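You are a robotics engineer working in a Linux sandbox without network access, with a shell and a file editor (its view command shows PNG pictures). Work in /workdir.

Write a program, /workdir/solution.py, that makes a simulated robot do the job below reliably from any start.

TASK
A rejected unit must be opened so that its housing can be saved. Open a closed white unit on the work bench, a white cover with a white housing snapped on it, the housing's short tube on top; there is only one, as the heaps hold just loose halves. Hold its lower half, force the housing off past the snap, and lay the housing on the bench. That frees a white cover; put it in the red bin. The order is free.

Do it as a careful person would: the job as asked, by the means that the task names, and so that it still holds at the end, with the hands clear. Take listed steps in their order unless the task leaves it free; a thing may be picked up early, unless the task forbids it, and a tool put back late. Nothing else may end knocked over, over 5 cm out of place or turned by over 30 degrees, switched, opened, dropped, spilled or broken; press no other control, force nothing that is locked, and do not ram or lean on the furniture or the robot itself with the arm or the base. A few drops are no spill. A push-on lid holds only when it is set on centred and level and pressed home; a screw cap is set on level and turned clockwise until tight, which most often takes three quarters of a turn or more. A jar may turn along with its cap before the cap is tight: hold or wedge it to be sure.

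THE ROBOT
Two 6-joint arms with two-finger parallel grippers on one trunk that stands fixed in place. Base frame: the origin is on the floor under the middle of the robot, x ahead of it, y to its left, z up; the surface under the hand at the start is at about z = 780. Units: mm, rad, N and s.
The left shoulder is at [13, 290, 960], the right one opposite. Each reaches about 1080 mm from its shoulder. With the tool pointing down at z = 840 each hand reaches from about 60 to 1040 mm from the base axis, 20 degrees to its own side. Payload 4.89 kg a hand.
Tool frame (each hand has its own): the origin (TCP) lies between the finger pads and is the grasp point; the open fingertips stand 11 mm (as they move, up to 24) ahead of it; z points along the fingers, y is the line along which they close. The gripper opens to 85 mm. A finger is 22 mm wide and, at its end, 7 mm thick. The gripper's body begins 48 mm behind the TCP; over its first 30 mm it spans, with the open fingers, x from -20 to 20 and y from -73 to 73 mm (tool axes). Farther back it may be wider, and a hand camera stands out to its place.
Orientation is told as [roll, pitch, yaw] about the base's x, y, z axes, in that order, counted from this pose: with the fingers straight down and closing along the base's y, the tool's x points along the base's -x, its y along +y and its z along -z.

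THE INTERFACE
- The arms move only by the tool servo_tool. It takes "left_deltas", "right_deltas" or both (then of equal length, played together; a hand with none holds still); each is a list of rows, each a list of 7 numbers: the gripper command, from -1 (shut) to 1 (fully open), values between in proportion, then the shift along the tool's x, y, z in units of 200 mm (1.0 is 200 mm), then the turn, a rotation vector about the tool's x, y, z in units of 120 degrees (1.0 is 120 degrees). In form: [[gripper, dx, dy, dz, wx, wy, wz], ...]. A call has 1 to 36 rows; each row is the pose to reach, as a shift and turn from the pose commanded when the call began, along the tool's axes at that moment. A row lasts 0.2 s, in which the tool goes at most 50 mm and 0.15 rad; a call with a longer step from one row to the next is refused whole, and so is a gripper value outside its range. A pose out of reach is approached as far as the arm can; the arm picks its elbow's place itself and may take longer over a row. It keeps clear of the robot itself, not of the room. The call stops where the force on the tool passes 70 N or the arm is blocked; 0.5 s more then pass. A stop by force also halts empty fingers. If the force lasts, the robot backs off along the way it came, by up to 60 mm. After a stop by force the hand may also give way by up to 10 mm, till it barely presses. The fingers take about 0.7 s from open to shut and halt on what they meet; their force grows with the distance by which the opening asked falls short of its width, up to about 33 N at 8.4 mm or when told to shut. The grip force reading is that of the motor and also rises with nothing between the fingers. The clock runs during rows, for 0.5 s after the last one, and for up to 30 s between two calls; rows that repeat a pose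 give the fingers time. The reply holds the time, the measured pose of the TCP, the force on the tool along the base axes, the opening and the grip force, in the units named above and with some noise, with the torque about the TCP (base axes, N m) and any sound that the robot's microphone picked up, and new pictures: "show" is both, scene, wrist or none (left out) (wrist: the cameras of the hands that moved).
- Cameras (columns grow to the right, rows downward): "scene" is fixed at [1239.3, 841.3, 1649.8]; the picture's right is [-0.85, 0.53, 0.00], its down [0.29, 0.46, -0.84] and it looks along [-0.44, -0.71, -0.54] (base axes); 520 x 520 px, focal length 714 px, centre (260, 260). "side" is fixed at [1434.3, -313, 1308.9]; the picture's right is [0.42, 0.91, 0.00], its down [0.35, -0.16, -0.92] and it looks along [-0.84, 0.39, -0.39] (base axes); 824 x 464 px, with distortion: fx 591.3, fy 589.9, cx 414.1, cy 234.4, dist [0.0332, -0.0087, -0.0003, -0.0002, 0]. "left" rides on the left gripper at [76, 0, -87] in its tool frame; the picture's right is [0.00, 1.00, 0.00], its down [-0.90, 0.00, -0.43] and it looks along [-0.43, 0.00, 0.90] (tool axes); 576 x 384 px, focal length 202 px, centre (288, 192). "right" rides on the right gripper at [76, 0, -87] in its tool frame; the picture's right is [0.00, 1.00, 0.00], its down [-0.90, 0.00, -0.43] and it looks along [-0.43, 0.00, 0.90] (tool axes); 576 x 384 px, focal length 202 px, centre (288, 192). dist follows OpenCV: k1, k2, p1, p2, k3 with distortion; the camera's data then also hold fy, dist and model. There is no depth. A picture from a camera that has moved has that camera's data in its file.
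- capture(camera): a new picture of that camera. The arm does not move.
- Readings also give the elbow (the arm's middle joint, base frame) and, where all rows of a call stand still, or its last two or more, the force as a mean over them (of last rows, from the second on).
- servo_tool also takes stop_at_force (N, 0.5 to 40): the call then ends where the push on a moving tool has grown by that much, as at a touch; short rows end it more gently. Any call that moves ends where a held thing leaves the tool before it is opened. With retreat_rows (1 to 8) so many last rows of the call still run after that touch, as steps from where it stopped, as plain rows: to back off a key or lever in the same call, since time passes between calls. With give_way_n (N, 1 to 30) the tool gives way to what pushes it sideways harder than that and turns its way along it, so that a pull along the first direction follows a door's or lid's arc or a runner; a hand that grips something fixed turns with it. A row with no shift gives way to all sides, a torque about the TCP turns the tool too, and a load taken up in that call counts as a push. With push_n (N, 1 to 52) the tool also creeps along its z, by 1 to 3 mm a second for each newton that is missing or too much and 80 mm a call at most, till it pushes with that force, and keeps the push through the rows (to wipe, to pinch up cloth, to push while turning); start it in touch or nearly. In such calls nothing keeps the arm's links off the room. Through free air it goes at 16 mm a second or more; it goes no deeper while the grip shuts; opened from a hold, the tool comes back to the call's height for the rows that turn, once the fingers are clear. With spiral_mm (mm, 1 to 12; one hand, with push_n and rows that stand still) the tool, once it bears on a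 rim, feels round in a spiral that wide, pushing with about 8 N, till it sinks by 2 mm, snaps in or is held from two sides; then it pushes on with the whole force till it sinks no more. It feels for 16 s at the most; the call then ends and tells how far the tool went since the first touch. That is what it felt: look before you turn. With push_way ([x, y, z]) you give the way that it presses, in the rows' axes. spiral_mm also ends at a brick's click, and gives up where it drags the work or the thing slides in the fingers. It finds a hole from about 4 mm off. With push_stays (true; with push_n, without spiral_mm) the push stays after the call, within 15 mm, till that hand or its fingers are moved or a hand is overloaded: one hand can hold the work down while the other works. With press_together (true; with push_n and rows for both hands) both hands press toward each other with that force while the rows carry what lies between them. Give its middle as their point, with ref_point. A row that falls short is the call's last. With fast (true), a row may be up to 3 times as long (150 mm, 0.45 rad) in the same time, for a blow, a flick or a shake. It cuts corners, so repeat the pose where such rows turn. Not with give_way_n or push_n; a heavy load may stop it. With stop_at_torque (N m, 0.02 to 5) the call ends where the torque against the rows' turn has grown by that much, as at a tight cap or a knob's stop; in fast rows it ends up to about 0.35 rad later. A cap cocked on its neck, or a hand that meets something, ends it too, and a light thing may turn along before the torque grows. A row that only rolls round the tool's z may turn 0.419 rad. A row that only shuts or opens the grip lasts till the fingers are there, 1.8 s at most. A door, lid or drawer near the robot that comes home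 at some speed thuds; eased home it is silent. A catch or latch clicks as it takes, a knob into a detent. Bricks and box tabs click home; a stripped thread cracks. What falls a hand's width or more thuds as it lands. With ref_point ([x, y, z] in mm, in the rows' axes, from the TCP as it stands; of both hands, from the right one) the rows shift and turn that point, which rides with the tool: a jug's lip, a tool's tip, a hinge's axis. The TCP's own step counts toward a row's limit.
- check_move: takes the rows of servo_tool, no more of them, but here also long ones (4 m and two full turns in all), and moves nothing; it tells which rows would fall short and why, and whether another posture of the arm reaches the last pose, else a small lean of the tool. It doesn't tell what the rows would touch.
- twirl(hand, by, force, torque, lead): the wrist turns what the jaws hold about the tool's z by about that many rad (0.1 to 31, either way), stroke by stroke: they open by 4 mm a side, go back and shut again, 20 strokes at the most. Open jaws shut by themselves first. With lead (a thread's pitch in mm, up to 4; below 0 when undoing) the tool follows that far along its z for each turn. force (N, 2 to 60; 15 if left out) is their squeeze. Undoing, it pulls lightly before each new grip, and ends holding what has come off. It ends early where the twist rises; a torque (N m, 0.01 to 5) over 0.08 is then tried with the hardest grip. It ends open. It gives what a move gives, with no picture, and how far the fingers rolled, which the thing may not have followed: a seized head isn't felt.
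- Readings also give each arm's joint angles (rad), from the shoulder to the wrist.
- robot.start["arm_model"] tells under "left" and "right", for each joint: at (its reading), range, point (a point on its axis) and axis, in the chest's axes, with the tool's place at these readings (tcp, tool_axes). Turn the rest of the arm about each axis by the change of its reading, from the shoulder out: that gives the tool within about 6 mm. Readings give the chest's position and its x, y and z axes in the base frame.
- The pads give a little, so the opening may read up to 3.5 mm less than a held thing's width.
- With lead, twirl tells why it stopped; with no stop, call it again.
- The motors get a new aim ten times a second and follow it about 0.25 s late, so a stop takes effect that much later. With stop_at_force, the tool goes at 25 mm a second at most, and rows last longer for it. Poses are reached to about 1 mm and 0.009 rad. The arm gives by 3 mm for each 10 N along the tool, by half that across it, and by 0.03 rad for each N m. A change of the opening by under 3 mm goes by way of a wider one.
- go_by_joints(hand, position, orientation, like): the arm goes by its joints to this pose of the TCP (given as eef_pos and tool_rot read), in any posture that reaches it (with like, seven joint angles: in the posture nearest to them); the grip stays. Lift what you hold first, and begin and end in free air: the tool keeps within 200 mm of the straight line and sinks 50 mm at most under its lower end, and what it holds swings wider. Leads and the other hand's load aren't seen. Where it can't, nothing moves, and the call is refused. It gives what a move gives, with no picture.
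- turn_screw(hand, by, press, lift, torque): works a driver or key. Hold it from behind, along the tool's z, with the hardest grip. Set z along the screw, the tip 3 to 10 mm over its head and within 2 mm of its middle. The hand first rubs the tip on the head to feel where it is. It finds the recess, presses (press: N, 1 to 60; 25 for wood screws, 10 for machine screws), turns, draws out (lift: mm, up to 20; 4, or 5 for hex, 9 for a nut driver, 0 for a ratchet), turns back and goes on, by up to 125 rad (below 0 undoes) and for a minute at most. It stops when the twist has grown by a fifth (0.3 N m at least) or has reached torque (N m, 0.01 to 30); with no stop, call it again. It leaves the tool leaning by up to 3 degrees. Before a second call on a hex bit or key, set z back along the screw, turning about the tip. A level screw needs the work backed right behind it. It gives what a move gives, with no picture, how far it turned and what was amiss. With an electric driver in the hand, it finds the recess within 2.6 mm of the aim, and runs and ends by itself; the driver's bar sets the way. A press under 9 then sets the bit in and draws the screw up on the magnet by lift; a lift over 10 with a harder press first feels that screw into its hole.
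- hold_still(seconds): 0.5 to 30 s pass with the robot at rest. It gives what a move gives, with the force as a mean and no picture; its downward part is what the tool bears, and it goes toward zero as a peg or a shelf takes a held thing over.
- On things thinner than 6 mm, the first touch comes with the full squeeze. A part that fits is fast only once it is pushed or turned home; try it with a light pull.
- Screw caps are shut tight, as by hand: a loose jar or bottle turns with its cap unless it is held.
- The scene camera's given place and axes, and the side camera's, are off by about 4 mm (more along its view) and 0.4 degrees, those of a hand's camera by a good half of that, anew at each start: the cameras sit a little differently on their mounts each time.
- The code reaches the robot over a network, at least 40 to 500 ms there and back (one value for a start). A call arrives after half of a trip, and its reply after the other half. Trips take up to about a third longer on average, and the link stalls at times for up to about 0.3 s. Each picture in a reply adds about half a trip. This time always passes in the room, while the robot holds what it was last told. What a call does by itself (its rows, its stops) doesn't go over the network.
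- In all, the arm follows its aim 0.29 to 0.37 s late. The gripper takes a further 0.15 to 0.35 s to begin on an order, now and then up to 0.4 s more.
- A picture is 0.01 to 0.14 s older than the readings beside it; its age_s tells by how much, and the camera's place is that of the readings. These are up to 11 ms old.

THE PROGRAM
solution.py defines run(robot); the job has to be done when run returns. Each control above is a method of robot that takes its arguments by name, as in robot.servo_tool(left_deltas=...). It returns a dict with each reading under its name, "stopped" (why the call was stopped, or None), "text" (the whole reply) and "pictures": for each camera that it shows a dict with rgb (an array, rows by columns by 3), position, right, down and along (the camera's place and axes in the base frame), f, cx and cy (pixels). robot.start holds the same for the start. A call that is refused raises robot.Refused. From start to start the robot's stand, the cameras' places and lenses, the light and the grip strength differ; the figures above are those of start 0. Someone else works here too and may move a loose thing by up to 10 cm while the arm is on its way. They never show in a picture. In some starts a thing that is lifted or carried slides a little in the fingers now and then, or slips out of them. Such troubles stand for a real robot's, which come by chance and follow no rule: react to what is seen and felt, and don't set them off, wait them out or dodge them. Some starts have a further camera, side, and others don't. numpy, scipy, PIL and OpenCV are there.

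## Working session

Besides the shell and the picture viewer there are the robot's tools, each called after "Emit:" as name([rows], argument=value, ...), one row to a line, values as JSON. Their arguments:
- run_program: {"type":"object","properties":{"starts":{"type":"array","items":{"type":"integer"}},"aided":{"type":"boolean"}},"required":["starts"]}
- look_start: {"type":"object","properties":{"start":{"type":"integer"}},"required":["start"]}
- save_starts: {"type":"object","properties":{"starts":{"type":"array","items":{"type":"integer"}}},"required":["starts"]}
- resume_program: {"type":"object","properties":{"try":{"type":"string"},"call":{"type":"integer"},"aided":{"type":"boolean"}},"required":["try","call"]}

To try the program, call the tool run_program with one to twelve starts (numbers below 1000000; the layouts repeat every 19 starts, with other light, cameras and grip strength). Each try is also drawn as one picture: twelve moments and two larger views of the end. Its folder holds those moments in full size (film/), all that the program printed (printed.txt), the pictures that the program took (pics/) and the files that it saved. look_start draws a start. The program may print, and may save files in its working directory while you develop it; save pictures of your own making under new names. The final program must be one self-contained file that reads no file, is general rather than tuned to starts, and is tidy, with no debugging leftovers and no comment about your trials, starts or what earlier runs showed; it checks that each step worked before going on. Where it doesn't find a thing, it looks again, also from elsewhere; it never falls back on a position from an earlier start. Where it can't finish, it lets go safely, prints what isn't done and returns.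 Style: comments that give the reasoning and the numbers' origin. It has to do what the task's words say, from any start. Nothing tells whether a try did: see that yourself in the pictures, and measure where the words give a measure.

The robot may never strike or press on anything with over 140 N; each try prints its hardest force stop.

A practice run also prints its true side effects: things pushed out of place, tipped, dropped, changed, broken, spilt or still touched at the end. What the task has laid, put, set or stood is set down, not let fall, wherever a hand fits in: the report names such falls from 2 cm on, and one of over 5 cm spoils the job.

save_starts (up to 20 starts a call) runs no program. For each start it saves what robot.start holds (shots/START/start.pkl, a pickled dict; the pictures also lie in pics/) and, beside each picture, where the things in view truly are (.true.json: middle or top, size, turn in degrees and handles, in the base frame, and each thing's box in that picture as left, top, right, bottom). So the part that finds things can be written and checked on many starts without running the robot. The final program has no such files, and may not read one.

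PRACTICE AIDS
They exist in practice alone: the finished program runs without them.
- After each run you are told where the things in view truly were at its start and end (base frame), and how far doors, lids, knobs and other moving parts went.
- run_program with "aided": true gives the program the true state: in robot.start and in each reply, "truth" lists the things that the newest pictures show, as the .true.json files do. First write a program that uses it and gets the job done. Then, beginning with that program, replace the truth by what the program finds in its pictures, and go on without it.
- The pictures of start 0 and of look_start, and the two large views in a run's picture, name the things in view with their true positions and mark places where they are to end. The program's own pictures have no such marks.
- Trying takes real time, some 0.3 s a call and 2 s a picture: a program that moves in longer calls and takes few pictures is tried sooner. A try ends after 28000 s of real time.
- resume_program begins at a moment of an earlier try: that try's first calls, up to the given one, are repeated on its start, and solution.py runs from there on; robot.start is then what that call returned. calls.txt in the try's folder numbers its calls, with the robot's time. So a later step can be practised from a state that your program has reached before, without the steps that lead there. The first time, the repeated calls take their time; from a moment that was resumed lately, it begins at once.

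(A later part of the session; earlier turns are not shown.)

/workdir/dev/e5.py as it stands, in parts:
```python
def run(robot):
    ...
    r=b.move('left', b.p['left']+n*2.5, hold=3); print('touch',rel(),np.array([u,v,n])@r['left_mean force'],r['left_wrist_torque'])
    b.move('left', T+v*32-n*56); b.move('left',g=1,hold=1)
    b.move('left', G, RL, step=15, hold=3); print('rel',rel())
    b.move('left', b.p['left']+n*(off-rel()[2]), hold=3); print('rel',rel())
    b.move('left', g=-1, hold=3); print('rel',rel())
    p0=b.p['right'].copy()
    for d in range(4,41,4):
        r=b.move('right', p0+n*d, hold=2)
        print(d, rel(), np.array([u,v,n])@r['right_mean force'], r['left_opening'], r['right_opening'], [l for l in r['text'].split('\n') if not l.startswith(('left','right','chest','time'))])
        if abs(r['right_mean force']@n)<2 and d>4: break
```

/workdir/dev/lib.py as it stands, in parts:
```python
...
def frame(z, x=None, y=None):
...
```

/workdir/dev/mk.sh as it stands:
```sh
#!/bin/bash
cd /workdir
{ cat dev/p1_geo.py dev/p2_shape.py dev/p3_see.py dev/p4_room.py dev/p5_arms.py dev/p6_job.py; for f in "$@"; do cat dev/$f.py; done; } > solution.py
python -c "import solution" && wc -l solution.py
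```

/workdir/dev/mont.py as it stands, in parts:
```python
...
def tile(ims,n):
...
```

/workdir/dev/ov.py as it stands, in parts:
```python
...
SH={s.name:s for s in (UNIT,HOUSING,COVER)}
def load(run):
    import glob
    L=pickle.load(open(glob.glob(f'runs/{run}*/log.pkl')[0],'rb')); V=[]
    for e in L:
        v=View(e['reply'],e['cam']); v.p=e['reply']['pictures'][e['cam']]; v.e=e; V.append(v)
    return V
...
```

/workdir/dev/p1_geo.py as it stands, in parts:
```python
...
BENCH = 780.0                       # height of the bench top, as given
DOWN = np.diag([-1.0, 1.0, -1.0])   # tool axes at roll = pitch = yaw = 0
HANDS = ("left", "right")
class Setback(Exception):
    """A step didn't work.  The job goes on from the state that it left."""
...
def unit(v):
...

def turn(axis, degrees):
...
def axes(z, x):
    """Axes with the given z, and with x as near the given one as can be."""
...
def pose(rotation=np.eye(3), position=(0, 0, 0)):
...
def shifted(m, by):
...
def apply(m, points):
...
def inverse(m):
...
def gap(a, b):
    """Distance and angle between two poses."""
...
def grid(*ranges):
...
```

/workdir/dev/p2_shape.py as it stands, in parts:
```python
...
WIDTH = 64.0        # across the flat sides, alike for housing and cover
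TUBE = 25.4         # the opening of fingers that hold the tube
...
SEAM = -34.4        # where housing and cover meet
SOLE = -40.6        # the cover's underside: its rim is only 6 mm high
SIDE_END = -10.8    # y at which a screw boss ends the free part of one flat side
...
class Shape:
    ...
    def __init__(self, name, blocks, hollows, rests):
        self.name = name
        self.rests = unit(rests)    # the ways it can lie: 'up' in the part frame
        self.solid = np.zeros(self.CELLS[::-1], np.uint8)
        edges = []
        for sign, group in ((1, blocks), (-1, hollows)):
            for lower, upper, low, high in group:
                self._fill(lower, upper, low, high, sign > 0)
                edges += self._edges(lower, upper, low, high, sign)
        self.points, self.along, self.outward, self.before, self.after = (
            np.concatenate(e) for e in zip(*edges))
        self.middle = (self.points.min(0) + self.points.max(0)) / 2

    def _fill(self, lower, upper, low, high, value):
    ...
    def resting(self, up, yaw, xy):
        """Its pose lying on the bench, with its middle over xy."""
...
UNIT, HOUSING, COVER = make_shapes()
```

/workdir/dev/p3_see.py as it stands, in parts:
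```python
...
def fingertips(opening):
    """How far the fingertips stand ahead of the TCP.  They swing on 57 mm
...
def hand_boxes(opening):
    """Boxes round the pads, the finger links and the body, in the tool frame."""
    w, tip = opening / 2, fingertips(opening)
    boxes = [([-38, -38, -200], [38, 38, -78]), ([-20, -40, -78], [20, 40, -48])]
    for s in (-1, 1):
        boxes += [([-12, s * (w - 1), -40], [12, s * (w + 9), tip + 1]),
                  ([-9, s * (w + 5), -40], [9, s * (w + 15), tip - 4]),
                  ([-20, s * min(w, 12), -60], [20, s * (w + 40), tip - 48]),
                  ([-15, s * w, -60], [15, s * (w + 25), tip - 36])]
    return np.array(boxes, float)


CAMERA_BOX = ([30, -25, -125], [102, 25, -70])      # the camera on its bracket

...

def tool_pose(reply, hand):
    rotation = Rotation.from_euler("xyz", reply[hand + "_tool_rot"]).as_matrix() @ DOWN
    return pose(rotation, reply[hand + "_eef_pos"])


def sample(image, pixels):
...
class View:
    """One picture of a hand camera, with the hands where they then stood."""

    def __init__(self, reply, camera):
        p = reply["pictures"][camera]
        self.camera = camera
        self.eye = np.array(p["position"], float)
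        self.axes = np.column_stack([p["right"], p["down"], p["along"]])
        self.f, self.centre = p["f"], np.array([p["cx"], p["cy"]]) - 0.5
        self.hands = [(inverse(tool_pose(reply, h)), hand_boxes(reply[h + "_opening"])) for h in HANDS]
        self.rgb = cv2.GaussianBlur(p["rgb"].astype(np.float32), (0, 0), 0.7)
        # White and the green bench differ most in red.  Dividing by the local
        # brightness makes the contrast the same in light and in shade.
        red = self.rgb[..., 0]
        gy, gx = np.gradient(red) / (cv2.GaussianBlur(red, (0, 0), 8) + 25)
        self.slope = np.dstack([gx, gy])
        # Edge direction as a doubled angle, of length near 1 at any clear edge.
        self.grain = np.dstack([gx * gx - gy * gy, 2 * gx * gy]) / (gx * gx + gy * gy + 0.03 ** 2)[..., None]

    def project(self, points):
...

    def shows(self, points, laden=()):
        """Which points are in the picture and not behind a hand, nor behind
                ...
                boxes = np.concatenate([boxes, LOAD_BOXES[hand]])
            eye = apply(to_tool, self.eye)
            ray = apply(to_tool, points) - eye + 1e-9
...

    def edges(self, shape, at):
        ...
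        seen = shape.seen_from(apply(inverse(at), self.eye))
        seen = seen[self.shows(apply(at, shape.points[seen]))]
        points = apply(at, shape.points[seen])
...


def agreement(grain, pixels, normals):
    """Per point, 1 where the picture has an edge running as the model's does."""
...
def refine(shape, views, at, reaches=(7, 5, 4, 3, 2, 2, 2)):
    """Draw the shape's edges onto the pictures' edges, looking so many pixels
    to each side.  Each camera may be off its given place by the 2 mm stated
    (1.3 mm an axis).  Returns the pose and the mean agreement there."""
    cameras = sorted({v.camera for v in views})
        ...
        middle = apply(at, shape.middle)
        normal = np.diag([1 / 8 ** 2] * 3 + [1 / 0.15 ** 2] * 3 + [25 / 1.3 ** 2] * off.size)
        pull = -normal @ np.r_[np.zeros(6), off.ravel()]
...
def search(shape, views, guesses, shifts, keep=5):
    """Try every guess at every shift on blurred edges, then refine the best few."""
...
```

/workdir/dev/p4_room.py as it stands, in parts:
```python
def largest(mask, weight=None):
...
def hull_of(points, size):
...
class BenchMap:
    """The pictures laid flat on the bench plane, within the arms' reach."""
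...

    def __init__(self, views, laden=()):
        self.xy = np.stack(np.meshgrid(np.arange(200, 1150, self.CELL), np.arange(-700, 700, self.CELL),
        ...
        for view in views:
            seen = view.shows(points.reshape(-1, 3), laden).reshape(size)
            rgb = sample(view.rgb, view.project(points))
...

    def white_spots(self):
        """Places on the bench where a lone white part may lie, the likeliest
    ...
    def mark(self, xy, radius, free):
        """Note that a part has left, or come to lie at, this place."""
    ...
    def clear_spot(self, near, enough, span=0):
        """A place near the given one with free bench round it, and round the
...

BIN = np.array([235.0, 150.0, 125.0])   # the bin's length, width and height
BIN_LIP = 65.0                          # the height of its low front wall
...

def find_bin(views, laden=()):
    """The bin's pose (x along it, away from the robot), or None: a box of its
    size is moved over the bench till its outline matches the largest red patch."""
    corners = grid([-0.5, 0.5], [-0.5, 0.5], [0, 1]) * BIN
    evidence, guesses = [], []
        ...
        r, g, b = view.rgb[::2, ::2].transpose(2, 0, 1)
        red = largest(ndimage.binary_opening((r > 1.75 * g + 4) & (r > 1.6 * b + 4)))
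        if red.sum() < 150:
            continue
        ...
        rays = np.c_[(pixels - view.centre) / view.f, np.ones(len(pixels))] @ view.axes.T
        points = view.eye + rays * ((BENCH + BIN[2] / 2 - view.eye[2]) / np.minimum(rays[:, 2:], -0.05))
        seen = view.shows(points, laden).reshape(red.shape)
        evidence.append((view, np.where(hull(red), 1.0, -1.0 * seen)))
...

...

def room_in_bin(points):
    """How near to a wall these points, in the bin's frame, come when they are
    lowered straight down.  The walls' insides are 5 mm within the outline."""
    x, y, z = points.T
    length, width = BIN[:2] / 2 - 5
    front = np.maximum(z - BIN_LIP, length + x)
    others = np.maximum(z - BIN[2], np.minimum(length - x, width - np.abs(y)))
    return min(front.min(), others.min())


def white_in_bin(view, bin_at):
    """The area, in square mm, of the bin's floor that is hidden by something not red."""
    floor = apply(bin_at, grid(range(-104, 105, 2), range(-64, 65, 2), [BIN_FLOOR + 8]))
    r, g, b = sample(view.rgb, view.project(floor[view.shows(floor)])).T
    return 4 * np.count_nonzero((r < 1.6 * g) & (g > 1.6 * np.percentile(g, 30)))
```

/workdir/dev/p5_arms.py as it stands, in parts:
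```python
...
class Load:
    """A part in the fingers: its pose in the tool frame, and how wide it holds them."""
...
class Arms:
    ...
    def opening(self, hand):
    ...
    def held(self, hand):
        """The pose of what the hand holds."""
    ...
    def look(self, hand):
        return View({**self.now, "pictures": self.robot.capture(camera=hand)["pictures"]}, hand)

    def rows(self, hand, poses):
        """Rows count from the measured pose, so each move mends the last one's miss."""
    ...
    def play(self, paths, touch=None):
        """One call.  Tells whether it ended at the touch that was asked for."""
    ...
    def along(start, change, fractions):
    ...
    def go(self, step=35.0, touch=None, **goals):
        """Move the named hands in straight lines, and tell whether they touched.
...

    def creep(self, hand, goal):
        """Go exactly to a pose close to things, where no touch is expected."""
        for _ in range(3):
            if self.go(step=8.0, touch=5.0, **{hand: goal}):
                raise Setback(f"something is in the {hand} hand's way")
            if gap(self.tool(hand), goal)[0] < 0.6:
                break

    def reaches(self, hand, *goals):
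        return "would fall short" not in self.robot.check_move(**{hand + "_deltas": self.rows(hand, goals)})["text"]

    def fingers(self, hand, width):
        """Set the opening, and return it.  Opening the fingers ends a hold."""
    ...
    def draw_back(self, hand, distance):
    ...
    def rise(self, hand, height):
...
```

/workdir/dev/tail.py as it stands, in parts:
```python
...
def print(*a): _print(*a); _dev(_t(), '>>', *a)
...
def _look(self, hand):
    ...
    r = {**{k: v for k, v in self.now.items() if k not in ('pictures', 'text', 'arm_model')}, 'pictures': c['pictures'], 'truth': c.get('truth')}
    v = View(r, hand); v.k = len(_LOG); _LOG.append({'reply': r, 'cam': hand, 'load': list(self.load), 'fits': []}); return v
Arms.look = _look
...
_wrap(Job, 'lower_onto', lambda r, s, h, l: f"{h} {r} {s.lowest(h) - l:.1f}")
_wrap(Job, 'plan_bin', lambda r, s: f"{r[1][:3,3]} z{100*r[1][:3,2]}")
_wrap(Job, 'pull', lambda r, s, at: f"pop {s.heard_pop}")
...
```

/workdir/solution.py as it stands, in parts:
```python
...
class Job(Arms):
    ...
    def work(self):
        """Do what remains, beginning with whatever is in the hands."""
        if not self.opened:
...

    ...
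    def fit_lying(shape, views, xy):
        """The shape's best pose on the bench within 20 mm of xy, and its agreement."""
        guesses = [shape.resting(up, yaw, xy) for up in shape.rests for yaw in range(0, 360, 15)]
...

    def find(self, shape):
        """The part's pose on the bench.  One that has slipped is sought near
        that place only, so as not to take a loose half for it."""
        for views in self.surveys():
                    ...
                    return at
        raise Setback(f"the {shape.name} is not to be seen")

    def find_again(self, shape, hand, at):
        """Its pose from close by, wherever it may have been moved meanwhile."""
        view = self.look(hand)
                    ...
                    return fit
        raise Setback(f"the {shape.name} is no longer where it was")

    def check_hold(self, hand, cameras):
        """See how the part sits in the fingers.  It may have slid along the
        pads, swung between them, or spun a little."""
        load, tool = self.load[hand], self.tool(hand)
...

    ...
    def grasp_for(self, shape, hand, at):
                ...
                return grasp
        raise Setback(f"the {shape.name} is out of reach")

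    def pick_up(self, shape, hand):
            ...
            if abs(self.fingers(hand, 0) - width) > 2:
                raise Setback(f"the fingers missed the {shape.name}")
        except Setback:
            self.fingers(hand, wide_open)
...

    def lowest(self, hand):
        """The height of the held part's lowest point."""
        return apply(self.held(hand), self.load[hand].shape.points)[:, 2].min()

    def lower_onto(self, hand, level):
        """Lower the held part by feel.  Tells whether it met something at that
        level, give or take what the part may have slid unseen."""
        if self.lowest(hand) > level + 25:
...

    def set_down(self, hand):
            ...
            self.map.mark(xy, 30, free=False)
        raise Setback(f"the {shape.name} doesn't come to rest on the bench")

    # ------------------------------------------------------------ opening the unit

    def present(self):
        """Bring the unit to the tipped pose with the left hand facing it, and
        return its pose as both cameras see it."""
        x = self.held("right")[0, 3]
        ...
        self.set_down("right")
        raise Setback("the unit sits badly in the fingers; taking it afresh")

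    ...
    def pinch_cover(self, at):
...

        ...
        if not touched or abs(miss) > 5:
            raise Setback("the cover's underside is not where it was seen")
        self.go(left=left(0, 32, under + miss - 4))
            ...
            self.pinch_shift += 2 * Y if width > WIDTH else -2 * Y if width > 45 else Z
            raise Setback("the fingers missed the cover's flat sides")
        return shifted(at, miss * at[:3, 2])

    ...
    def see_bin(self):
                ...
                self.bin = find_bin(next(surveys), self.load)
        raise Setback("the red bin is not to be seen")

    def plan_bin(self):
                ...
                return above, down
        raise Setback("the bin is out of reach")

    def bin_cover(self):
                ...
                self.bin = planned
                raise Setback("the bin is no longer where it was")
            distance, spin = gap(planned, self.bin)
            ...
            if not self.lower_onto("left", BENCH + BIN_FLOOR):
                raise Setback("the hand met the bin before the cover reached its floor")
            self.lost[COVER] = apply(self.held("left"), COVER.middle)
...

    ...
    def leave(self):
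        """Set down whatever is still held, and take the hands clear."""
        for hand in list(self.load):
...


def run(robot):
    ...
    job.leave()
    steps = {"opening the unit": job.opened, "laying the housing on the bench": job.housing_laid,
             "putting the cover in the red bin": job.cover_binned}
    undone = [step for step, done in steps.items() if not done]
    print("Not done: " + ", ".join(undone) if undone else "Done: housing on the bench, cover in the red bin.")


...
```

View /workdir/v/z.png

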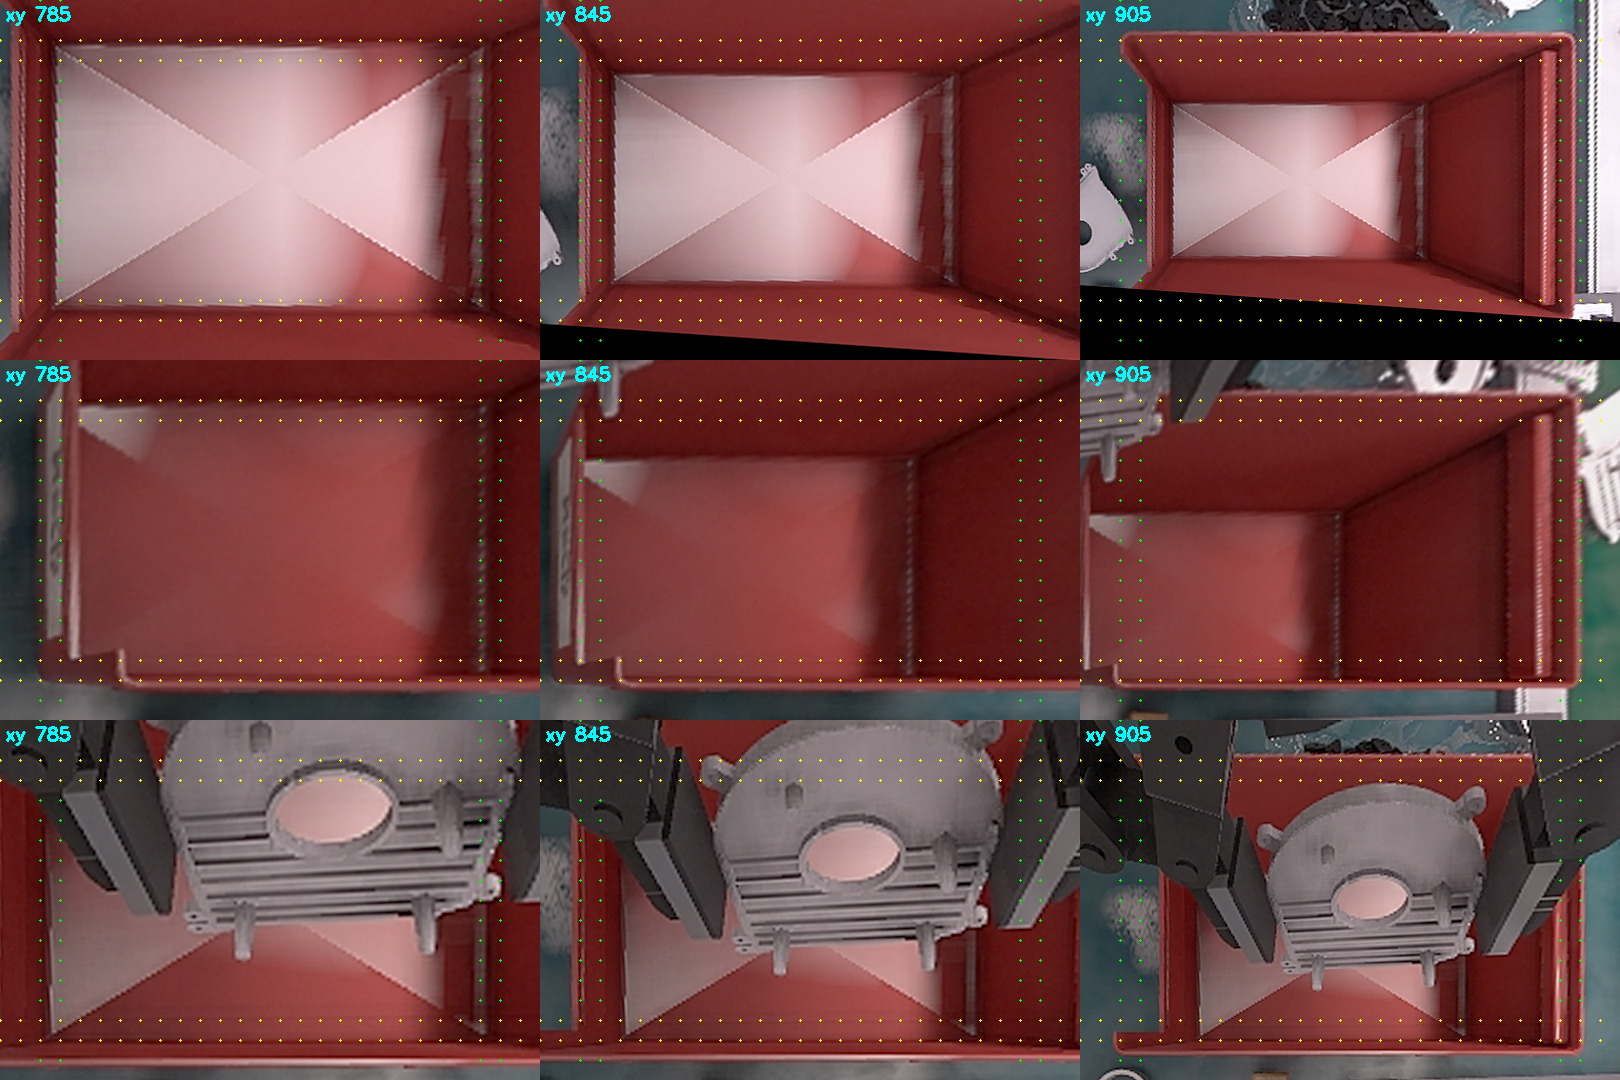

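```bash
cd /workdir; python - <<'E'
s=open('dev/p3_see.py').read()
old=s[s.index("CAMERA_BOX ="):s.index("def tool_pose")]
s=s.replace(old,'''def hand_points(opening):
    """Points all over the hand, with the camera, a 28 mm block behind its
    lens, and the box that stands out on the other side."""
    boxes = np.concatenate([hand_boxes(opening), [([-56, -18, -118], [-35, 18, -78])]])
    camera = apply(pose(turn(Y, -25.5), [76, 0, -87]), grid([-14, 0, 14], [-18, 0, 18], [-28, -14, 0]))
    return np.vstack([grid(*np.linspace(low, high, 6).T) for low, high in boxes] + [camera])


''')
s=s.replace("([-20, s * min(w, 12), -60], [20, s * (w + 40), tip - 48])","([-20, s * min(w, 12), -78], [20, s * 73, tip - 56])")
s=s.replace('''    def __init__(self, reply, camera):''','''    def __init__(self, reply, camera, loads):''')
s=s.replace('''        self.hands = [(inverse(tool_pose(reply, h)), hand_boxes(reply[h + "_opening"])) for h in HANDS]
''','''        self.hands = [(inverse(tool_pose(reply, h)), hand_boxes(reply[h + "_opening"])) for h in HANDS]
        self.loads = [(inverse(tool_pose(reply, h) @ load.in_hand), load.shape.box[None])
                      for h, load in loads.items()]
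''')
s=s.replace('''        # White and the green bench differ most in red.  Dividing by the local
        # brightness makes the contrast the same in light and in shade.
        red = self.rgb[..., 0]
        gy, gx = np.gradient(red) / (cv2.GaussianBlur(red, (0, 0), 8) + 25)
''','''        # The green bench lacks red and the bin lacks green; white has both.  Dividing
        # by the local brightness makes the contrast the same in light and in shade.
        white = self.rgb[..., :2].min(2)
        gy, gx = np.gradient(white) / (cv2.GaussianBlur(white, (0, 0), 8) + 25)
''')
old=s[s.index("    def shows("):s.index("            eye = apply(to_tool, self.eye)")]
s=s.replace(old,'''    def shows(self, points, laden=True):
        """Which points are in the picture and not behind a hand, nor, if laden,
        behind what the hands hold."""
        pixels = self.project(points)
        free = ((pixels > 2) & (pixels < np.array(self.rgb.shape[1::-1]) - 3)).all(1)
        for to_tool, boxes in self.hands + (self.loads if laden else []):
''')
s=s.replace("seen = seen[self.shows(apply(at, shape.points[seen]))]","seen = seen[self.shows(apply(at, shape.points[seen]), laden=False)]")
s=s.replace('''Each camera may be off its given place by the 2 mm stated
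    (1.3 mm an axis).  Returns the pose and the mean agreement there."""''','''Each camera may be off its given place, as stated, and most
    so along its view.  Returns the pose and the mean agreement there."""''')
s=s.replace('''normal = np.diag([1 / 8 ** 2] * 3 + [1 / 0.15 ** 2] * 3 + [25 / 1.3 ** 2] * off.size)''','''normal = np.diag(1 / np.r_[[8] * 3, [0.15] * 3, np.tile([1.1, 1.1, 2.2], len(cameras)) / 5] ** 2)''')
open('dev/p3_see.py','w').write(s)

s=open('dev/p2_shape.py').read()
s=s.replace('''        self.middle = (self.points.min(0) + self.points.max(0)) / 2
''','''        self.box = np.array([self.points.min(0) - 6, self.points.max(0) + 6])
        self.middle = self.box.mean(0)
''')
open('dev/p2_shape.py','w').write(s)

s=open('dev/p4_room.py').read()
s=s.replace("def __init__(self, views, laden=()):","def __init__(self, views):").replace("view.shows(points.reshape(-1, 3), laden)","view.shows(points.reshape(-1, 3))")
s=s.replace("def find_bin(views, laden=()):","def find_bin(views):").replace("view.shows(points, laden)","view.shows(points)")
old=s[s.index("BIN = np.array"):s.index("def find_bin")]
s=s.replace(old,'''# The bin's frame: the origin is on the bench under its middle, x runs along it
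# away from the robot.  The sizes were measured in pictures from above.
BIN_TOP = np.array([114.0, 73.0, 123.0])    # half length, half width and height of the rim
BIN_FOOT = np.array([110.0, 68.0, 0.0])
BIN_INSIDE = np.array([107.0, 66.0, 5.0])   # likewise of the floor
BIN_LIP = 65.0      # the front wall is this low
BIN_BAR = 88.0      # x at which a stacking bar crosses it


''')
s=s.replace("corners = grid([-0.5, 0.5], [-0.5, 0.5], [0, 1]) * BIN","corners = np.vstack([grid([-1, 1], [-1, 1], [1]) * size for size in (BIN_TOP, BIN_FOOT)])")
s=s.replace("BIN[2] / 2","BIN_TOP[2] / 2")
s=s[:s.index("def room_in_bin")]+'''def room_in_bin(points):
    """How near to a wall these points, in the bin's frame, come when they are
    lowered straight down into it."""
    x, y, z = points.T
    front = np.maximum(z - BIN_LIP, BIN_INSIDE[0] + x)
    others = np.maximum(z - BIN_TOP[2], np.minimum(BIN_BAR - x, BIN_INSIDE[1] - np.abs(y)))
    return min(front.min(), others.min())


def room_by_bin(points):
    """Likewise, when they are lowered outside it."""
    x, y, z = points.T
    over_lip = np.minimum(z - BIN_LIP, BIN_INSIDE[1] - 6 - np.abs(y))
    return np.max([np.abs(x) - BIN_TOP[0], np.abs(y) - BIN_TOP[1], z - BIN_TOP[2], over_lip], axis=0).min()


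def white_in_bin(view, bin_at):
    """The area, in square mm, of the bin's floor that is hidden by something not red."""
    floor = apply(bin_at, grid(range(-104, 105, 2), range(-64, 65, 2), [BIN_INSIDE[2] + 8]))
    r, g, b = sample(view.rgb, view.project(floor[view.shows(floor)])).T
    return 4 * np.count_nonzero(r < 1.25 * g)
'''
open('dev/p4_room.py','w').write(s)

s=open('dev/p5_arms.py').read()
s=s.replace('''["pictures"]}, hand)''','''["pictures"]}, hand, self.load)''')
s=s.replace('''    def creep(self, hand, goal):
        """Go exactly to a pose close to things, where no touch is expected."""
        for _ in range(3):
            if self.go(step=8.0, touch=5.0, **{hand: goal}):
                raise Setback(f"something is in the {hand} hand's way")
            if gap(self.tool(hand), goal)[0] < 0.6:
                break
''','''    def creep(self, hand, goal, slack=0.0):
        """Go exactly to a pose close to things.  A touch may end it only within
        the given slack of the goal."""
        for _ in range(3):
            touched = self.go(step=8.0, touch=5.0, **{hand: goal})
            distance = gap(self.tool(hand), goal)[0]
            if touched and distance > slack:
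                raise Setback(f"something is in the {hand} hand's way")
            if touched:
                self.draw_back(hand, 3)
            if touched or distance < 0.6:
                break
''')
s=s.replace('''    def reaches(self, hand, *goals):
        return "would fall short" not in self.robot.check_move(**{hand + "_deltas": self.rows(hand, goals)})["text"]
''','''    def reaches(self, hand, goal, *then):
        poses = self.along(*self.way(hand, goal), [0.25, 0.5, 0.75, 1]) + list(then)
        return "would fall short" not in self.robot.check_move(**{hand + "_deltas": self.rows(hand, poses)})["text"]
''')
open('dev/p5_arms.py','w').write(s)
E
cat > dev/p6_job.py <<'E'


# ---------------------------------------------------------------- the job

# Tool poses in the part frame.
# On the tube: the fingertips reach 22 mm down it, 3 mm short of the deck, and
# the camera is over the wavy end, from where it sees most of the housing.
TUBE_GRIP = pose(axes(-Z, -Y), [0, 0, 1.5])
# On the rim: from the round end, with the tips 2 mm short of the boss.  The
# 22 mm pads lie beneath the seam, with their upper edge 2 mm under it, so they
# bear on the cover alone.
PAD = 11.0
RIM_GRIP = pose(axes(-Y, -Z), [0, SIDE_END + 2 + fingertips(WIDTH), SEAM - 2 - PAD])
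# These two grips are at right angles.  With the unit tipped by 45 degrees both
# hands slant down to it, each from its own side, and clear the bench.
TIPPED = axes([0, -1, 1], X)
WORK_HEIGHT = BENCH + 88    # of the mouth: the unit's lowest corner is 64 mm below it
# For a look over the bench the tool leans forward, so that the fingers hide
# less.  Hands wait at the first outlook, above the tallest things on the bench.
LOOKING = turn(Y, -20) @ DOWN
OUTLOOKS = [(480, 280), (580, 170), (420, 170), (580, 380)]
HIGH = BENCH + 350
MATCH = 0.42        # agreement of a part in full view is 0.45 to 0.7, of other things under 0.37
SNAP_LIMIT = 35.0   # the snap gives at about 15 N; more means that both halves are pinched


class Job(Arms):
    def __init__(self, robot):
        super().__init__(robot)
        self.opened = self.housing_laid = self.cover_binned = False
        self.map = self.bin = None
        self.pinch_shift = np.zeros(3)      # what missed pinches have taught, in the part frame

    def work(self):
        """Do what remains, beginning with whatever is in the hands."""
        self.part_hands()
        if not self.opened:
            if "left" in self.load:
                self.set_down("left")
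            if "right" not in self.load:
                self.pick_up(UNIT, "right")
            self.force_apart()
            self.part_hands()
        while not (self.housing_laid and self.cover_binned):
            if "right" in self.load:
                self.lay_housing()
            elif "left" in self.load:
                self.bin_cover()
            elif not self.housing_laid:
                self.pick_up(HOUSING, "right")
            elif self.cover_in_bin():
                self.cover_binned = True
            else:
                self.pick_up(COVER, "left")

    # ------------------------------------------------------------ finding

    def stand_back(self, hands=HANDS, outlook=OUTLOOKS[0]):
        x, y = outlook
        goals = {hand: pose(LOOKING, [x, y if hand == "left" else -y, HIGH]) for hand in hands}
        if any(gap(self.tool(hand), goal)[0] > 20 for hand, goal in goals.items()):
            for hand in hands:
                self.rise(hand, BENCH + 190)
            self.go(**goals)

    def surveys(self, hand, near=None):
        """Pictures of the bench, each time from another place: first from above
        the given point, or from where the hands are if that is high enough."""
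        if near is not None:
            self.stand_back([h for h in HANDS if h != hand])
            self.rise(hand, BENCH + 190)
            self.go(**{hand: pose(LOOKING, [min(near[0], 800) - 70, near[1], BENCH + 250])})
            yield [self.look(hand)]
        elif min(self.tool(h)[2, 3] for h in HANDS) > HIGH - 30:
            yield [self.look(h) for h in HANDS]
        for outlook in OUTLOOKS:
            self.stand_back(outlook=outlook)
            yield [self.look(h) for h in HANDS]

    @staticmethod
    def fit_lying(shape, views, xy):
        """The shape's best pose on the bench within 20 mm of xy, and its agreement."""
        guesses = [shape.resting(up, yaw, xy) for up in shape.rests for yaw in range(0, 360, 15)]
        return search(shape, views, guesses, grid(range(-20, 21, 5), range(-20, 21, 5), [0]))

    def recognise(self, shape, views, spots):
        """The part's pose at the first of these spots that shows it, or None.
        The two halves have one outline, so the other must fit worse."""
        other = {COVER: HOUSING, HOUSING: COVER}.get(shape)
        for xy in spots:
            at, score = self.fit_lying(shape, views, xy)
            if score > MATCH and (other is None or score > self.fit_lying(other, views, xy)[1]):
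                return at
        return None

    def find(self, shape, hand):
        """The part's pose on the bench.  One that has slipped is sought near
        that place only, so as not to take a loose half for it."""
        near = self.lost.get(shape)
        for views in self.surveys(hand, near):
            self.map = BenchMap(views)
            spots = [xy for xy in self.map.white_spots() if near is None or np.linalg.norm(xy - near[:2]) < 250]
            at = self.recognise(shape, views, spots[:4])
            if at is not None:
                return at
        raise Setback(f"the {shape.name} is not to be seen")

    def find_again(self, shape, hand, at):
        """Its pose from close by, wherever it may have been moved meanwhile."""
        view = self.look(hand)
        fit, score = search(shape, [view], [at], grid(range(-9, 10, 3), range(-9, 10, 3), [0]))
        if score < MATCH + 0.08:    # from so close, a true fit is better than that
            middle = apply(at, shape.middle)[:2]
            spots = [xy for xy in BenchMap([view]).white_spots() if np.linalg.norm(xy - middle) < 150]
            fit = self.recognise(shape, [view], [middle] + spots[:3])
        if fit is None:
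            raise Setback(f"the {shape.name} is no longer where it was")
        return fit

    def check_hold(self, hand, views):
        """See how the part sits in the fingers.  It may have slid along the
        pads or swung between them, and the round tube may have spun."""
        load, tool = self.load[hand], self.tool(hand)
        pads = pose(position=[0, 0, 10])
        turns = grid(range(-32, 33, 8), [-10, 0, 10]) if hand == "right" else grid(range(-96, 97, 8), [0])
        guesses = [tool @ pads @ pose(turn(Y, swing) @ turn(Z, spin)) @ inverse(pads) @ load.in_hand
                   for swing, spin in turns]
        shifts = grid(range(-12, 13, 3), [0], range(-6, 16, 3)) @ tool[:3, :3].T
        at, score = search(load.shape, views, guesses, shifts)
        if score > 0.25:    # less than in full view: the part is in the hand's shade
            load.in_hand = inverse(tool) @ at
        return score > 0.25

    # ------------------------------------------------------------ picking up and setting down

    def grasp_for(self, shape, hand, at):
        """The tool pose that takes a part from the bench.  A wrist at its limit
        may take it a little turned."""
        if shape is COVER:
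            # Upright, across the flats and clear of the boss, the tips just off the
            # bench.  Only with the camera over the round end will it fit into the bin.
            x, y, _ = apply(at, [0, SIDE_END + PAD + 2, SOLE])
            grasp = pose(axes(-Z, at[:3, 1]), [x, y, BENCH + 1 + fingertips(WIDTH)])
        else:
            grasp = at @ TUBE_GRIP
        for spin in (0, -7, 7) if shape is COVER else (0, -15, 15):
            if self.reaches(hand, grasp @ pose(turn(Z, spin))):
                return grasp @ pose(turn(Z, spin))
        raise Setback(f"the {shape.name} is out of reach")

    def pick_up(self, shape, hand):
        # The tube gets 11 mm of play a side, the cover 8.
        width, wide_open = (WIDTH, WIDTH + 16) if shape is COVER else (TUBE, TUBE + 22)
        self.fingers(hand, 85)
        at = self.find(shape, hand)
        self.stand_back([h for h in HANDS if h != hand and self.tool(h)[2, 3] < HIGH - 30])
        self.fingers(hand, wide_open)
        for _ in range(4):      # till a look from above the grasp confirms it
            grasp = self.grasp_for(shape, hand, at)
            self.go(**{hand: shifted(grasp, -(100 if shape is COVER else 70) * grasp[:3, 2])})
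            before, at = at, self.find_again(shape, hand, at)
            distance, spin = gap(before, at)
            if distance < 12 and spin < 10:
                break
        grasp = self.grasp_for(shape, hand, at)
        self.map.mark(apply(at, shape.middle)[:2], 70, free=True)
        if shape is COVER and room_by_bin(apply(inverse(self.bin) @ grasp, hand_points(wide_open))) < 6:
            return self.drag_clear(at)
        try:
            self.go(**{hand: shifted(grasp, -45 * grasp[:3, 2])})
            self.creep(hand, grasp, slack=4)
            if abs(self.fingers(hand, 0) - width) > 2:
                raise Setback(f"the fingers missed the {shape.name}")
        except Setback:
            self.fingers(hand, wide_open)
            self.draw_back(hand, 70)
            if shape is COVER:
                self.drag_clear(self.find_again(shape, hand, at))
            raise
        self.load[hand] = Load(shape, inverse(self.tool(hand)) @ at, self.opening(hand))
        self.lost.pop(shape, None)
        self.go(step=15.0, **{hand: shifted(self.tool(hand), 30 * Z)})

    def drag_clear(self, at):
        """Slide a cover that lies too close to something into the open, with the
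        shut fingertips pressing on its plate, between the hole and the pins."""
        spot = apply(at, [0, -19, SOLE])
        way = np.r_[self.map.clear_spot(spot[:2], enough=110) - spot[:2], 0]
        if np.linalg.norm(way) < 20:
            return
        rotation = axes(-Z - 0.15 * unit(way), way)     # leaning away from what is near
        press = pose(rotation, spot - fingertips(0) * rotation[:, 2])
        self.go(left=shifted(press, 100 * Z))
        self.fingers("left", 0)
        self.go(left=shifted(press, 35 * Z))
        if self.go(step=3.0, touch=3.0, left=shifted(press, -8 * Z)):
            self.go(left=shifted(self.tool("left"), -2 * Z))    # the arm's give makes that 6 N
            self.go(step=8.0, left=shifted(self.tool("left"), way))
            self.lost[COVER] = spot + way
        self.draw_back("left", 70)

    def lowest(self, hand):
        """The height of the held part's lowest point."""
        return apply(self.held(hand), self.load[hand].shape.points)[:, 2].min()

    def lower_onto(self, hand, level):
        """Lower the held part by feel.  Tells whether it met something at that
        level, give or take what the part may have slid unseen."""
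        def with_part_at(height):
            return {hand: shifted(self.tool(hand), (height - self.lowest(hand)) * Z)}

        if self.lowest(hand) > level + 35 and self.go(step=10.0, touch=5.0, **with_part_at(level + 25)):
            return False
        return self.go(step=3.0, touch=3.0, **with_part_at(level - 15)) and self.lowest(hand) < level + 10

    def set_down(self, hand):
        """Set the held part on a clear place of the bench and draw the hand
        away.  Returns the part's pose."""
        shape = self.load[hand].shape
        for place in self.lost.values():
            self.map.mark(place[:2], 90, free=False)
        for _ in range(3):
            xy = self.map.clear_spot(apply(self.held(hand), shape.middle)[:2], enough=90)
            if hand == "right":     # held by the tube, it can be laid just as it will rest
                self.check_hold(hand, [self.look(hand)])
                yaw = np.degrees(np.arctan2(*self.held(hand)[1::-1, 0]))
                goal = shifted(shape.resting(shape.rests[0], yaw, xy), 30 * Z) @ inverse(self.load[hand].in_hand)
            else:
                goal = shifted(self.tool(hand), np.r_[xy - apply(self.held(hand), shape.middle)[:2], 0])
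            self.go(step=25.0, **{hand: goal})
            if self.lower_onto(hand, BENCH):
                at = self.held(hand)
                self.fingers(hand, min(self.opening(hand) + 22, 85))
                self.lost[shape] = apply(at, shape.middle)
                self.draw_back(hand, 70)
                return at
            self.go(step=15.0, **{hand: shifted(self.tool(hand), 30 * Z)})
        raise Setback(f"the {shape.name} doesn't come to rest on the bench")

    # ------------------------------------------------------------ opening the unit

    def present(self):
        """Bring the unit to the tipped pose with the left hand facing it, and
        return its pose as both cameras see it."""
        # The low cameras stand some 130 mm to each side of the unit.
        x, y = self.map.clear_spot([self.held("right")[0, 3] - 20, 10], enough=90, span=130)
        aim = pose(TIPPED, [x, y - 20, WORK_HEIGHT])
        self.fingers("left", 46)
        self.go(step=25.0, right=aim @ inverse(self.load["right"].in_hand))
        if gap(self.tool("left"), aim @ RIM_GRIP)[0] > 200:
            self.go(left=aim @ pose(position=[0, 170, -10]) @ RIM_GRIP)
        self.go(left=aim @ pose(position=[0, 75, -10]) @ RIM_GRIP)
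        for _ in range(3):
            seen = self.check_hold("right", [self.look(hand) for hand in HANDS])
            tips = apply(inverse(self.load["right"].in_hand), [0, 0, fingertips(TUBE)])
            if not seen or tips[2] > -9:    # too little of the tube is left between the pads
                break
            distance, spin = gap(self.held("right"), aim)
            if distance < 8 and spin < 6:
                return self.held("right")
            self.go(step=15.0, right=aim @ inverse(self.load["right"].in_hand))
        self.draw_back("left", 100)
        self.set_down("right")
        raise Setback("the unit sits badly in the fingers; taking it afresh")

    def pinch_cover(self, at):
        """Take the cover's rim with the left hand, and return the unit's pose as
        felt.  The rim is only 6 mm high, so half-open fingers first feel for the
        underside, between the round end and the pins."""
        def left(x, y, z):
            return at @ pose(RIM_GRIP[:3, :3], [x, y, z])

        under = SOLE - PAD
        self.go(left=left(0, 62, under - 6))
        self.creep("left", left(0, 32, under - 6))
        touched = self.go(step=1.5, touch=3.0, left=left(0, 32, under + 9))
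        miss = (inverse(at) @ self.tool("left"))[2, 3] - under
        self.go(left=left(0, 32, under + miss - 4))
        if not touched or miss < -4:
            raise Setback("the cover's underside is not where it was seen")
        self.fingers("left", 80)
        self.creep("left", left(*(RIM_GRIP[:3, 3] + miss * Z + self.pinch_shift)))
        width = self.fingers("left", 0)
        if abs(width - WIDTH) > 1.5:
            # Too wide is on the boss; a little narrow, on the round end; else under the rim.
            self.pinch_shift += 2 * Y if width > WIDTH else -2 * Y if width > 45 else Z
            raise Setback("the fingers missed the cover's flat sides")
        return shifted(at, miss * at[:3, 2])

    def pull(self, n):
        """Draw the housing off along n, 4 mm at a time: the arms give, so that
        each step adds about 5 N.  Returns when the hands have come apart."""
        def spread():
            return n @ (self.tool("right")[:3, 3] - self.tool("left")[:3, 3])

        first, slack = spread(), self.tool("right")
        for _ in range(10):
            self.play({"right": [shifted(self.tool("right"), 4 * n)] * 3})
            force, moved = -n @ self.now["right_mean force"], spread() - first
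            if moved > 6 and force < 2.5:
                return
            if not self.heard_pop and (force > SNAP_LIMIT or moved > 2):
                self.pinch_shift += -Z if force > 20 else 0.5 * Z
                break
        self.go(step=5.0, right=slack)
        raise Setback("the snap didn't give")

    def force_apart(self):
        """Open the unit.  However that ends, note what each hand now holds."""
        try:
            at = self.pinch_cover(self.present())
            self.load["left"] = Load(COVER, inverse(self.tool("left")) @ at, self.opening("left"))
            self.pull(at[:3, 2])
            self.opened = True
        finally:
            self.opened |= self.heard_pop
            if self.opened and "right" in self.load:
                self.load["right"].shape = HOUSING
            elif self.opened:
                self.lost[HOUSING] = self.lost.pop(UNIT)
            elif "left" in self.load and "right" not in self.load:
                self.load["left"].shape = UNIT
                del self.lost[UNIT]
            else:
                self.lost.pop(COVER, None)
                self.fingers("left", 85)

    def part_hands(self):
        """Where the hands have been working together, give each its own room."""
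        if gap(self.tool("left"), self.tool("right"))[0] < 120:
            self.draw_back("right", 20 if "right" in self.load else 60)
            self.go(step=20.0, left=shifted(self.tool("left"), [0, 85, 10]))

    # ------------------------------------------------------------ putting the halves away

    def lay_housing(self):
        at = self.find_again(HOUSING, "right", self.set_down("right"))
        self.housing_laid = True
        del self.lost[HOUSING]
        self.map.mark(apply(at, HOUSING.middle)[:2], 55, free=False)

    def see_bin(self):
        """The bin's rough place, seen by the waiting right hand or else in a survey."""
        self.stand_back(["right"])
        self.bin = find_bin([self.look("right")])
        surveys = self.surveys("left")
        while self.bin is None:
            views = next(surveys, None)
            if views is None:
                raise Setback("the red bin is not to be seen")
            self.bin = find_bin(views)

    def bin_has_moved(self, view):
        """Take the bin's place from a close picture, and tell whether it is another."""
        before, seen = self.bin, find_bin([view])
        if seen is None:
            raise Setback("the bin is no longer where it was")
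        self.bin = seen
        distance, spin = gap(before, seen)
        return distance > 12 or spin > 6

    def plan_bin(self):
        """Left tool poses in front of the bin and above its floor, with the cover
        just high enough to pass the front wall.  The jaws lie along the bin,
        where there is room for them.  The hand leans forward, to reach and to
        see, and away from its camera, to lift that over the side wall."""
        cover = apply(self.load["left"].in_hand, COVER.points[::5])
        points = np.vstack([hand_points(WIDTH + 12), cover])
        plans = []
        for side, forward, aside in grid([-1, 1], [20, 30, 40, 50], [0, 10, 15, 20, 30]):
            tool = pose(turn(Y, -forward) @ turn(X, side * aside) @ axes(-Z, side * Y))
            tool[2, 3] = BIN_INSIDE[2] - apply(tool, cover)[:, 2].min()
            placed = apply(tool, points)
            shift = max(grid(range(-40, 11, 10), range(-36, 37, 3), [0]),
                        key=lambda s: min(room_in_bin(placed + s), 25) - 0.05 * s[0] - 0.01 * abs(s[1]))
            room, down = room_in_bin(placed + shift), self.bin @ shifted(tool, shift)
            twist = abs(np.degrees(self.way("left", down)[1][3]))
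            if room > 4:
                plans.append((0.2 * forward + 0.02 * twist - min(room, 20), shift[0], down))
        for _, x, down in sorted(plans, key=lambda p: p[0]):
            over = shifted(down, (BIN_LIP + 15) * Z)
            gate = shifted(over, -(BIN_TOP[0] + 115 + x) * self.bin[:3, 0])
            if self.reaches("left", gate, shifted(over, 15 * X + 10 * Z), down):
                return gate, over
        raise Setback("the bin is out of reach")

    def bin_cover(self):
        self.see_bin()
        self.rise("left", self.tool("left")[2, 3] + BENCH + BIN_LIP + 15 - self.lowest("left"))
        gate, over = self.plan_bin()
        for _ in range(4):      # till a look from there asks for no great change
            self.go(step=25.0, left=gate)
            view = self.look("left")
            self.check_hold("left", [view])
            self.bin_has_moved(view)
            gate, over = self.plan_bin()
            if gap(self.tool("left"), gate)[0] < 30 and gap(self.tool("left"), gate)[1] < 15:
                break
        if max(gap(self.tool("left"), gate)) > 5:
            self.go(step=15.0, left=gate)
        self.go(step=20.0, left=over)
        try:
            if self.bin_has_moved(self.look("left")):
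                raise Setback("the bin has been moved")
            if not self.lower_onto("left", BENCH + BIN_INSIDE[2]):
                raise Setback("the hand met the bin before the cover reached its floor")
            self.lost[COVER] = apply(self.held("left"), COVER.middle)
            self.fingers("left", WIDTH + 12)
        finally:
            self.go(step=20.0, left=shifted(over, 60 * Z - 30 * X))

    def cover_in_bin(self):
        """Look for the cover on the bin's floor, if it left the hand near it."""
        self.see_bin()
        if np.linalg.norm(self.lost[COVER][:2] - self.bin[:2, 3]) > 220:
            return False
        self.rise("left", BENCH + 200)
        self.fingers("left", 85)
        side = np.sign(self.tool("left")[:3, 0] @ self.bin[:3, 1])
        marks = []
        for x in (-240, -150, -60):
            goal = self.bin @ pose(turn(Y, -30) @ axes(-Z, side * Y), [x, -70 * side, 210])
            if self.reaches("left", goal):
                self.go(left=goal)
                view = self.look("left")
                self.bin_has_moved(view)
                marks.append(white_in_bin(view, self.bin))
        return min(marks) > 1000

    def leave(self):
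        """Set down whatever is still held, and take the hands clear."""
        for step in [self.part_hands] + [lambda h=h: self.set_down(h) for h in self.load] + [self.stand_back]:
            try:
                step()
            except (Setback, self.robot.Refused) as why:
                print("While leaving:", why)


def run(robot):
    job, setbacks = Job(robot), []
    # A slip is mended by picking the part up again, so there may be many; the
    # same setback four times running is past mending.
    while len(setbacks) < 25 and not (len(setbacks) >= 4 and len(set(setbacks[-4:])) == 1
                                      and "slipped" not in setbacks[-1]):
        try:
            job.work()
            break
        except (Setback, robot.Refused) as why:
            print("Setback:", why)
            setbacks.append(str(why))
    job.leave()
    steps = {"opening the unit": job.opened, "laying the housing on the bench": job.housing_laid,
             "putting the cover in the red bin": job.cover_binned}
    undone = [step for step, done in steps.items() if not done]
    print("Not done: " + ", ".join(undone) if undone else "Done: housing on the bench, cover in the red bin.")
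E
python - <<'E'
s=open('/workdir/dev/tail.py').read()
s=s.replace("v = View(r, hand);","v = View(r, hand, self.load);").replace("'load': list(self.load)","'load': {h: (l.shape.name, l.in_hand) for h, l in self.load.items()}")
s=s.replace("""lambda r, s: f"{r[1][:3,3]} z{100*r[1][:3,2]}")""","""lambda r, s: f"{r[1][:3,3]} z{100*r[1][:3,2]} x{100*r[1][:3,0]}")\n_wrap(Job, 'drag_clear', lambda r, s, at: f"{at[:3,3]} -> {s.lost[COVER]}")""")
open('/workdir/dev/tail.py','w').write(s)
s=open('/workdir/dev/ov.py').read()
s=s.replace("v=View(e['reply'],e['cam']);","ld={h:Load(SH[n],m,0) for h,(n,m) in e['load'].items()} if isinstance(e['load'],dict) else {h:Load(COVER,inverse(RIM_GRIP),0) for h in e['load'] if h=='left'}\n        v=View(e['reply'],e['cam'],ld);")
open('/workdir/dev/ov.py','w').write(s)
E
cat > dev/t8.py <<'E'
exec(open('dev/ov.py').read().split("if __name__")[0])
import re
for i in range(1,9):
    run=f'010_start{i}'; V=load(run); bx={0:950,1:900,2:850}[i%3]; out=[]
    for k in map(int,re.findall(r'find_bin v\[(\d+)\]',open(f'runs/{run}/dev.txt').read())[:5]):
        b=find_bin([V[k]]); out.append('None' if b is None else f"{k}:{(b[:2,3]-[bx,115]).round(0)}{np.degrees(np.arctan2(b[1,0],b[0,0])):.0f}")
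    b=find_bin([V[1]]); print(i,*out,'R', None if b is None else (b[:2,3]-[bx,115]).round(0))
E
python dev/t8.py; dev/mk.sh tail; rm -f dev.txt
```

```text
1 0:[ 21. -10.]-3 7:[-2. -1.]-0 R [10. -2.]
2 0:[ 1. -1.]-0 7:[-7. -3.]-3 10:[-6. -0.]-3 13:[-5. -3.]-4 16:[-1. -6.]1 R [13.  4.]
3 0:[1. 1.]1 6:[-8. -2.]-3 None None 21:[3. 1.]0 R [218. 583.]
4 0:[2. 1.]1 7:[ 4. -5.]1 9:[ 4. -4.]-1 10:[ 4. -0.]0 R [ 43. 108.]
5 0:[-3. -2.]-2 9:[ 7. -5.]0 11:[ 6. -5.]1 12:[4. 0.]1 R None
6 0:[24.  1.]-0 7:[0. 2.]1 10:[-1.  2.]0 R [191. 537.]
7 0:[ 1. -1.]-1 7:[ 4. -2.]0 9:[ 4. -2.]-0 11:[ 4. -2.]0 12:[4. 2.]0 R [ 6. 17.]
8 0:[1. 0.]0 7:[-2. -1.]-0 9:[1. 3.]1 R [-1. -2.]
1140 solution.py
```

```bash
cd /workdir; python - <<'E'
import pickle,json,numpy as np,cv2
exec(open('dev/ov.py').read().split("if __name__")[0])
for i in range(0,19,2):
    s=pickle.load(open(f'shots/{i}/start.pkl','rb')); v=View(s,'left',{}); bx=[t for c in('left','right','scene') for t in json.load(open(f'shots/{i}/pics/000_{c}.true.json'))['things'] if t['name']=='reject bin'][0]['centre'][0]
    r,g,b=v.rgb.transpose(2,0,1); red=(r>1.75*g+4)&(r>1.6*b+4)
    inb=hull_of(v.project(grid([-1,1],[-1,1],[0,1])*[125,85,125]+[bx,115,780]),r.shape)
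    v2=View(s,'right',{}); r2,g2,b2=v2.rgb.transpose(2,0,1); red2=(r2>1.75*g2+4)&(r2>1.6*b2+4); inb2=hull_of(v2.project(grid([-1,1],[-1,1],[0,1])*[125,85,125]+[bx,115,780]),r.shape)
    q=(g-b)/(r-b+1e-6); q2=(g2-b2)/(r2-b2+1e-6)
    o=np.r_[q[red&~inb],q2[red2&~inb2]]
    print(i,'bin',np.percentile(q[red&inb],[2,50,98]),'other',len(o),np.percentile(o,[2,10,50,98]) if len(o) else '')
E
```

```text
0 bin [-0.04  0.02  0.04] other 1560 [0.04 0.09 0.13 0.17]
2 bin [-0.06  0.    0.03] other 1650 [0.   0.09 0.14 0.16]
4 bin [-0.02  0.02  0.05] other 1204 [-0.02  0.07  0.13  0.16]
6 bin [-0.05  0.01  0.06] other 1573 [0.06 0.09 0.14 0.18]
8 bin [-0.08 -0.01  0.01] other 1001 [0.01 0.07 0.13 0.16]
10 bin [-0.02  0.02  0.04] other 1876 [0.09 0.13 0.17 0.19]
12 bin [-0.09 -0.01  0.02] other 1087 [0.   0.07 0.12 0.15]
14 bin [-0.13 -0.03 -0.01] other 1179 [-0.05  0.04  0.11  0.15]
16 bin [-0.09 -0.01  0.01] other 2207 [-0.01  0.07  0.14  0.16]
18 bin [-0.04  0.01  0.04] other 2432 [-0.02  0.07  0.13  0.17]
```

```bash
cd /workdir; python - <<'E'
s=open('dev/p4_room.py').read()
s=s.replace('''        red = largest(ndimage.binary_opening((r > 1.75 * g + 4) & (r > 1.6 * b + 4)))
''','''        not_orange = g - b < 0.075 * (r - b)    # that ratio is about 0 for red, 0.14 for orange
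        red = largest(ndimage.binary_opening((r > 1.75 * g + 4) & (r > 1.6 * b + 4) & not_orange))
''')
open('dev/p4_room.py','w').write(s)
s=open('dev/p6_job.py').read()
s=s.replace("LOOKING = turn(Y, -20) @ DOWN","LOOKING = turn(Y, -30) @ DOWN").replace("[(480, 280), (580, 170), (420, 170), (580, 380)]","[(440, 230), (560, 160), (380, 160), (540, 330)]")
open('dev/p6_job.py','w').write(s)
E
python dev/t8.py; dev/mk.sh tail; rm -f dev.txt
```

```text
1 0:[ 21. -10.]-3 7:[-2. -1.]-0 R [10. -2.]
2 0:[-2. -1.]-0 7:[-6. -3.]-3 10:[-6. -0.]-3 13:[-5. -3.]-4 16:[-1. -6.]1 R [13.  5.]
3 0:[1. 1.]1 6:[-8. -2.]-3 None None 21:[3. 1.]0 R [21. 17.]
4 0:[-0.  2.]1 7:[ 3. -6.]-0 9:[ 3. -4.]0 10:[ 4. -0.]0 R [ 43. 108.]
5 0:[-2. -2.]-2 9:[ 7. -5.]0 11:[ 6. -5.]1 12:[4. 0.]1 R [84. 16.]
6 0:[11.  1.]-0 7:[3. 3.]1 10:[-1.  2.]0 R [46. 52.]
7 0:[ 1. -1.]-1 7:[ 4. -2.]0 9:[ 4. -2.]-0 11:[ 4. -2.]0 12:[4. 2.]0 R [ 8. 19.]
8 0:[ 0. -0.]-0 7:[-2. -1.]-0 9:[1. 3.]1 R [-1. -2.]
1141 solution.py
```

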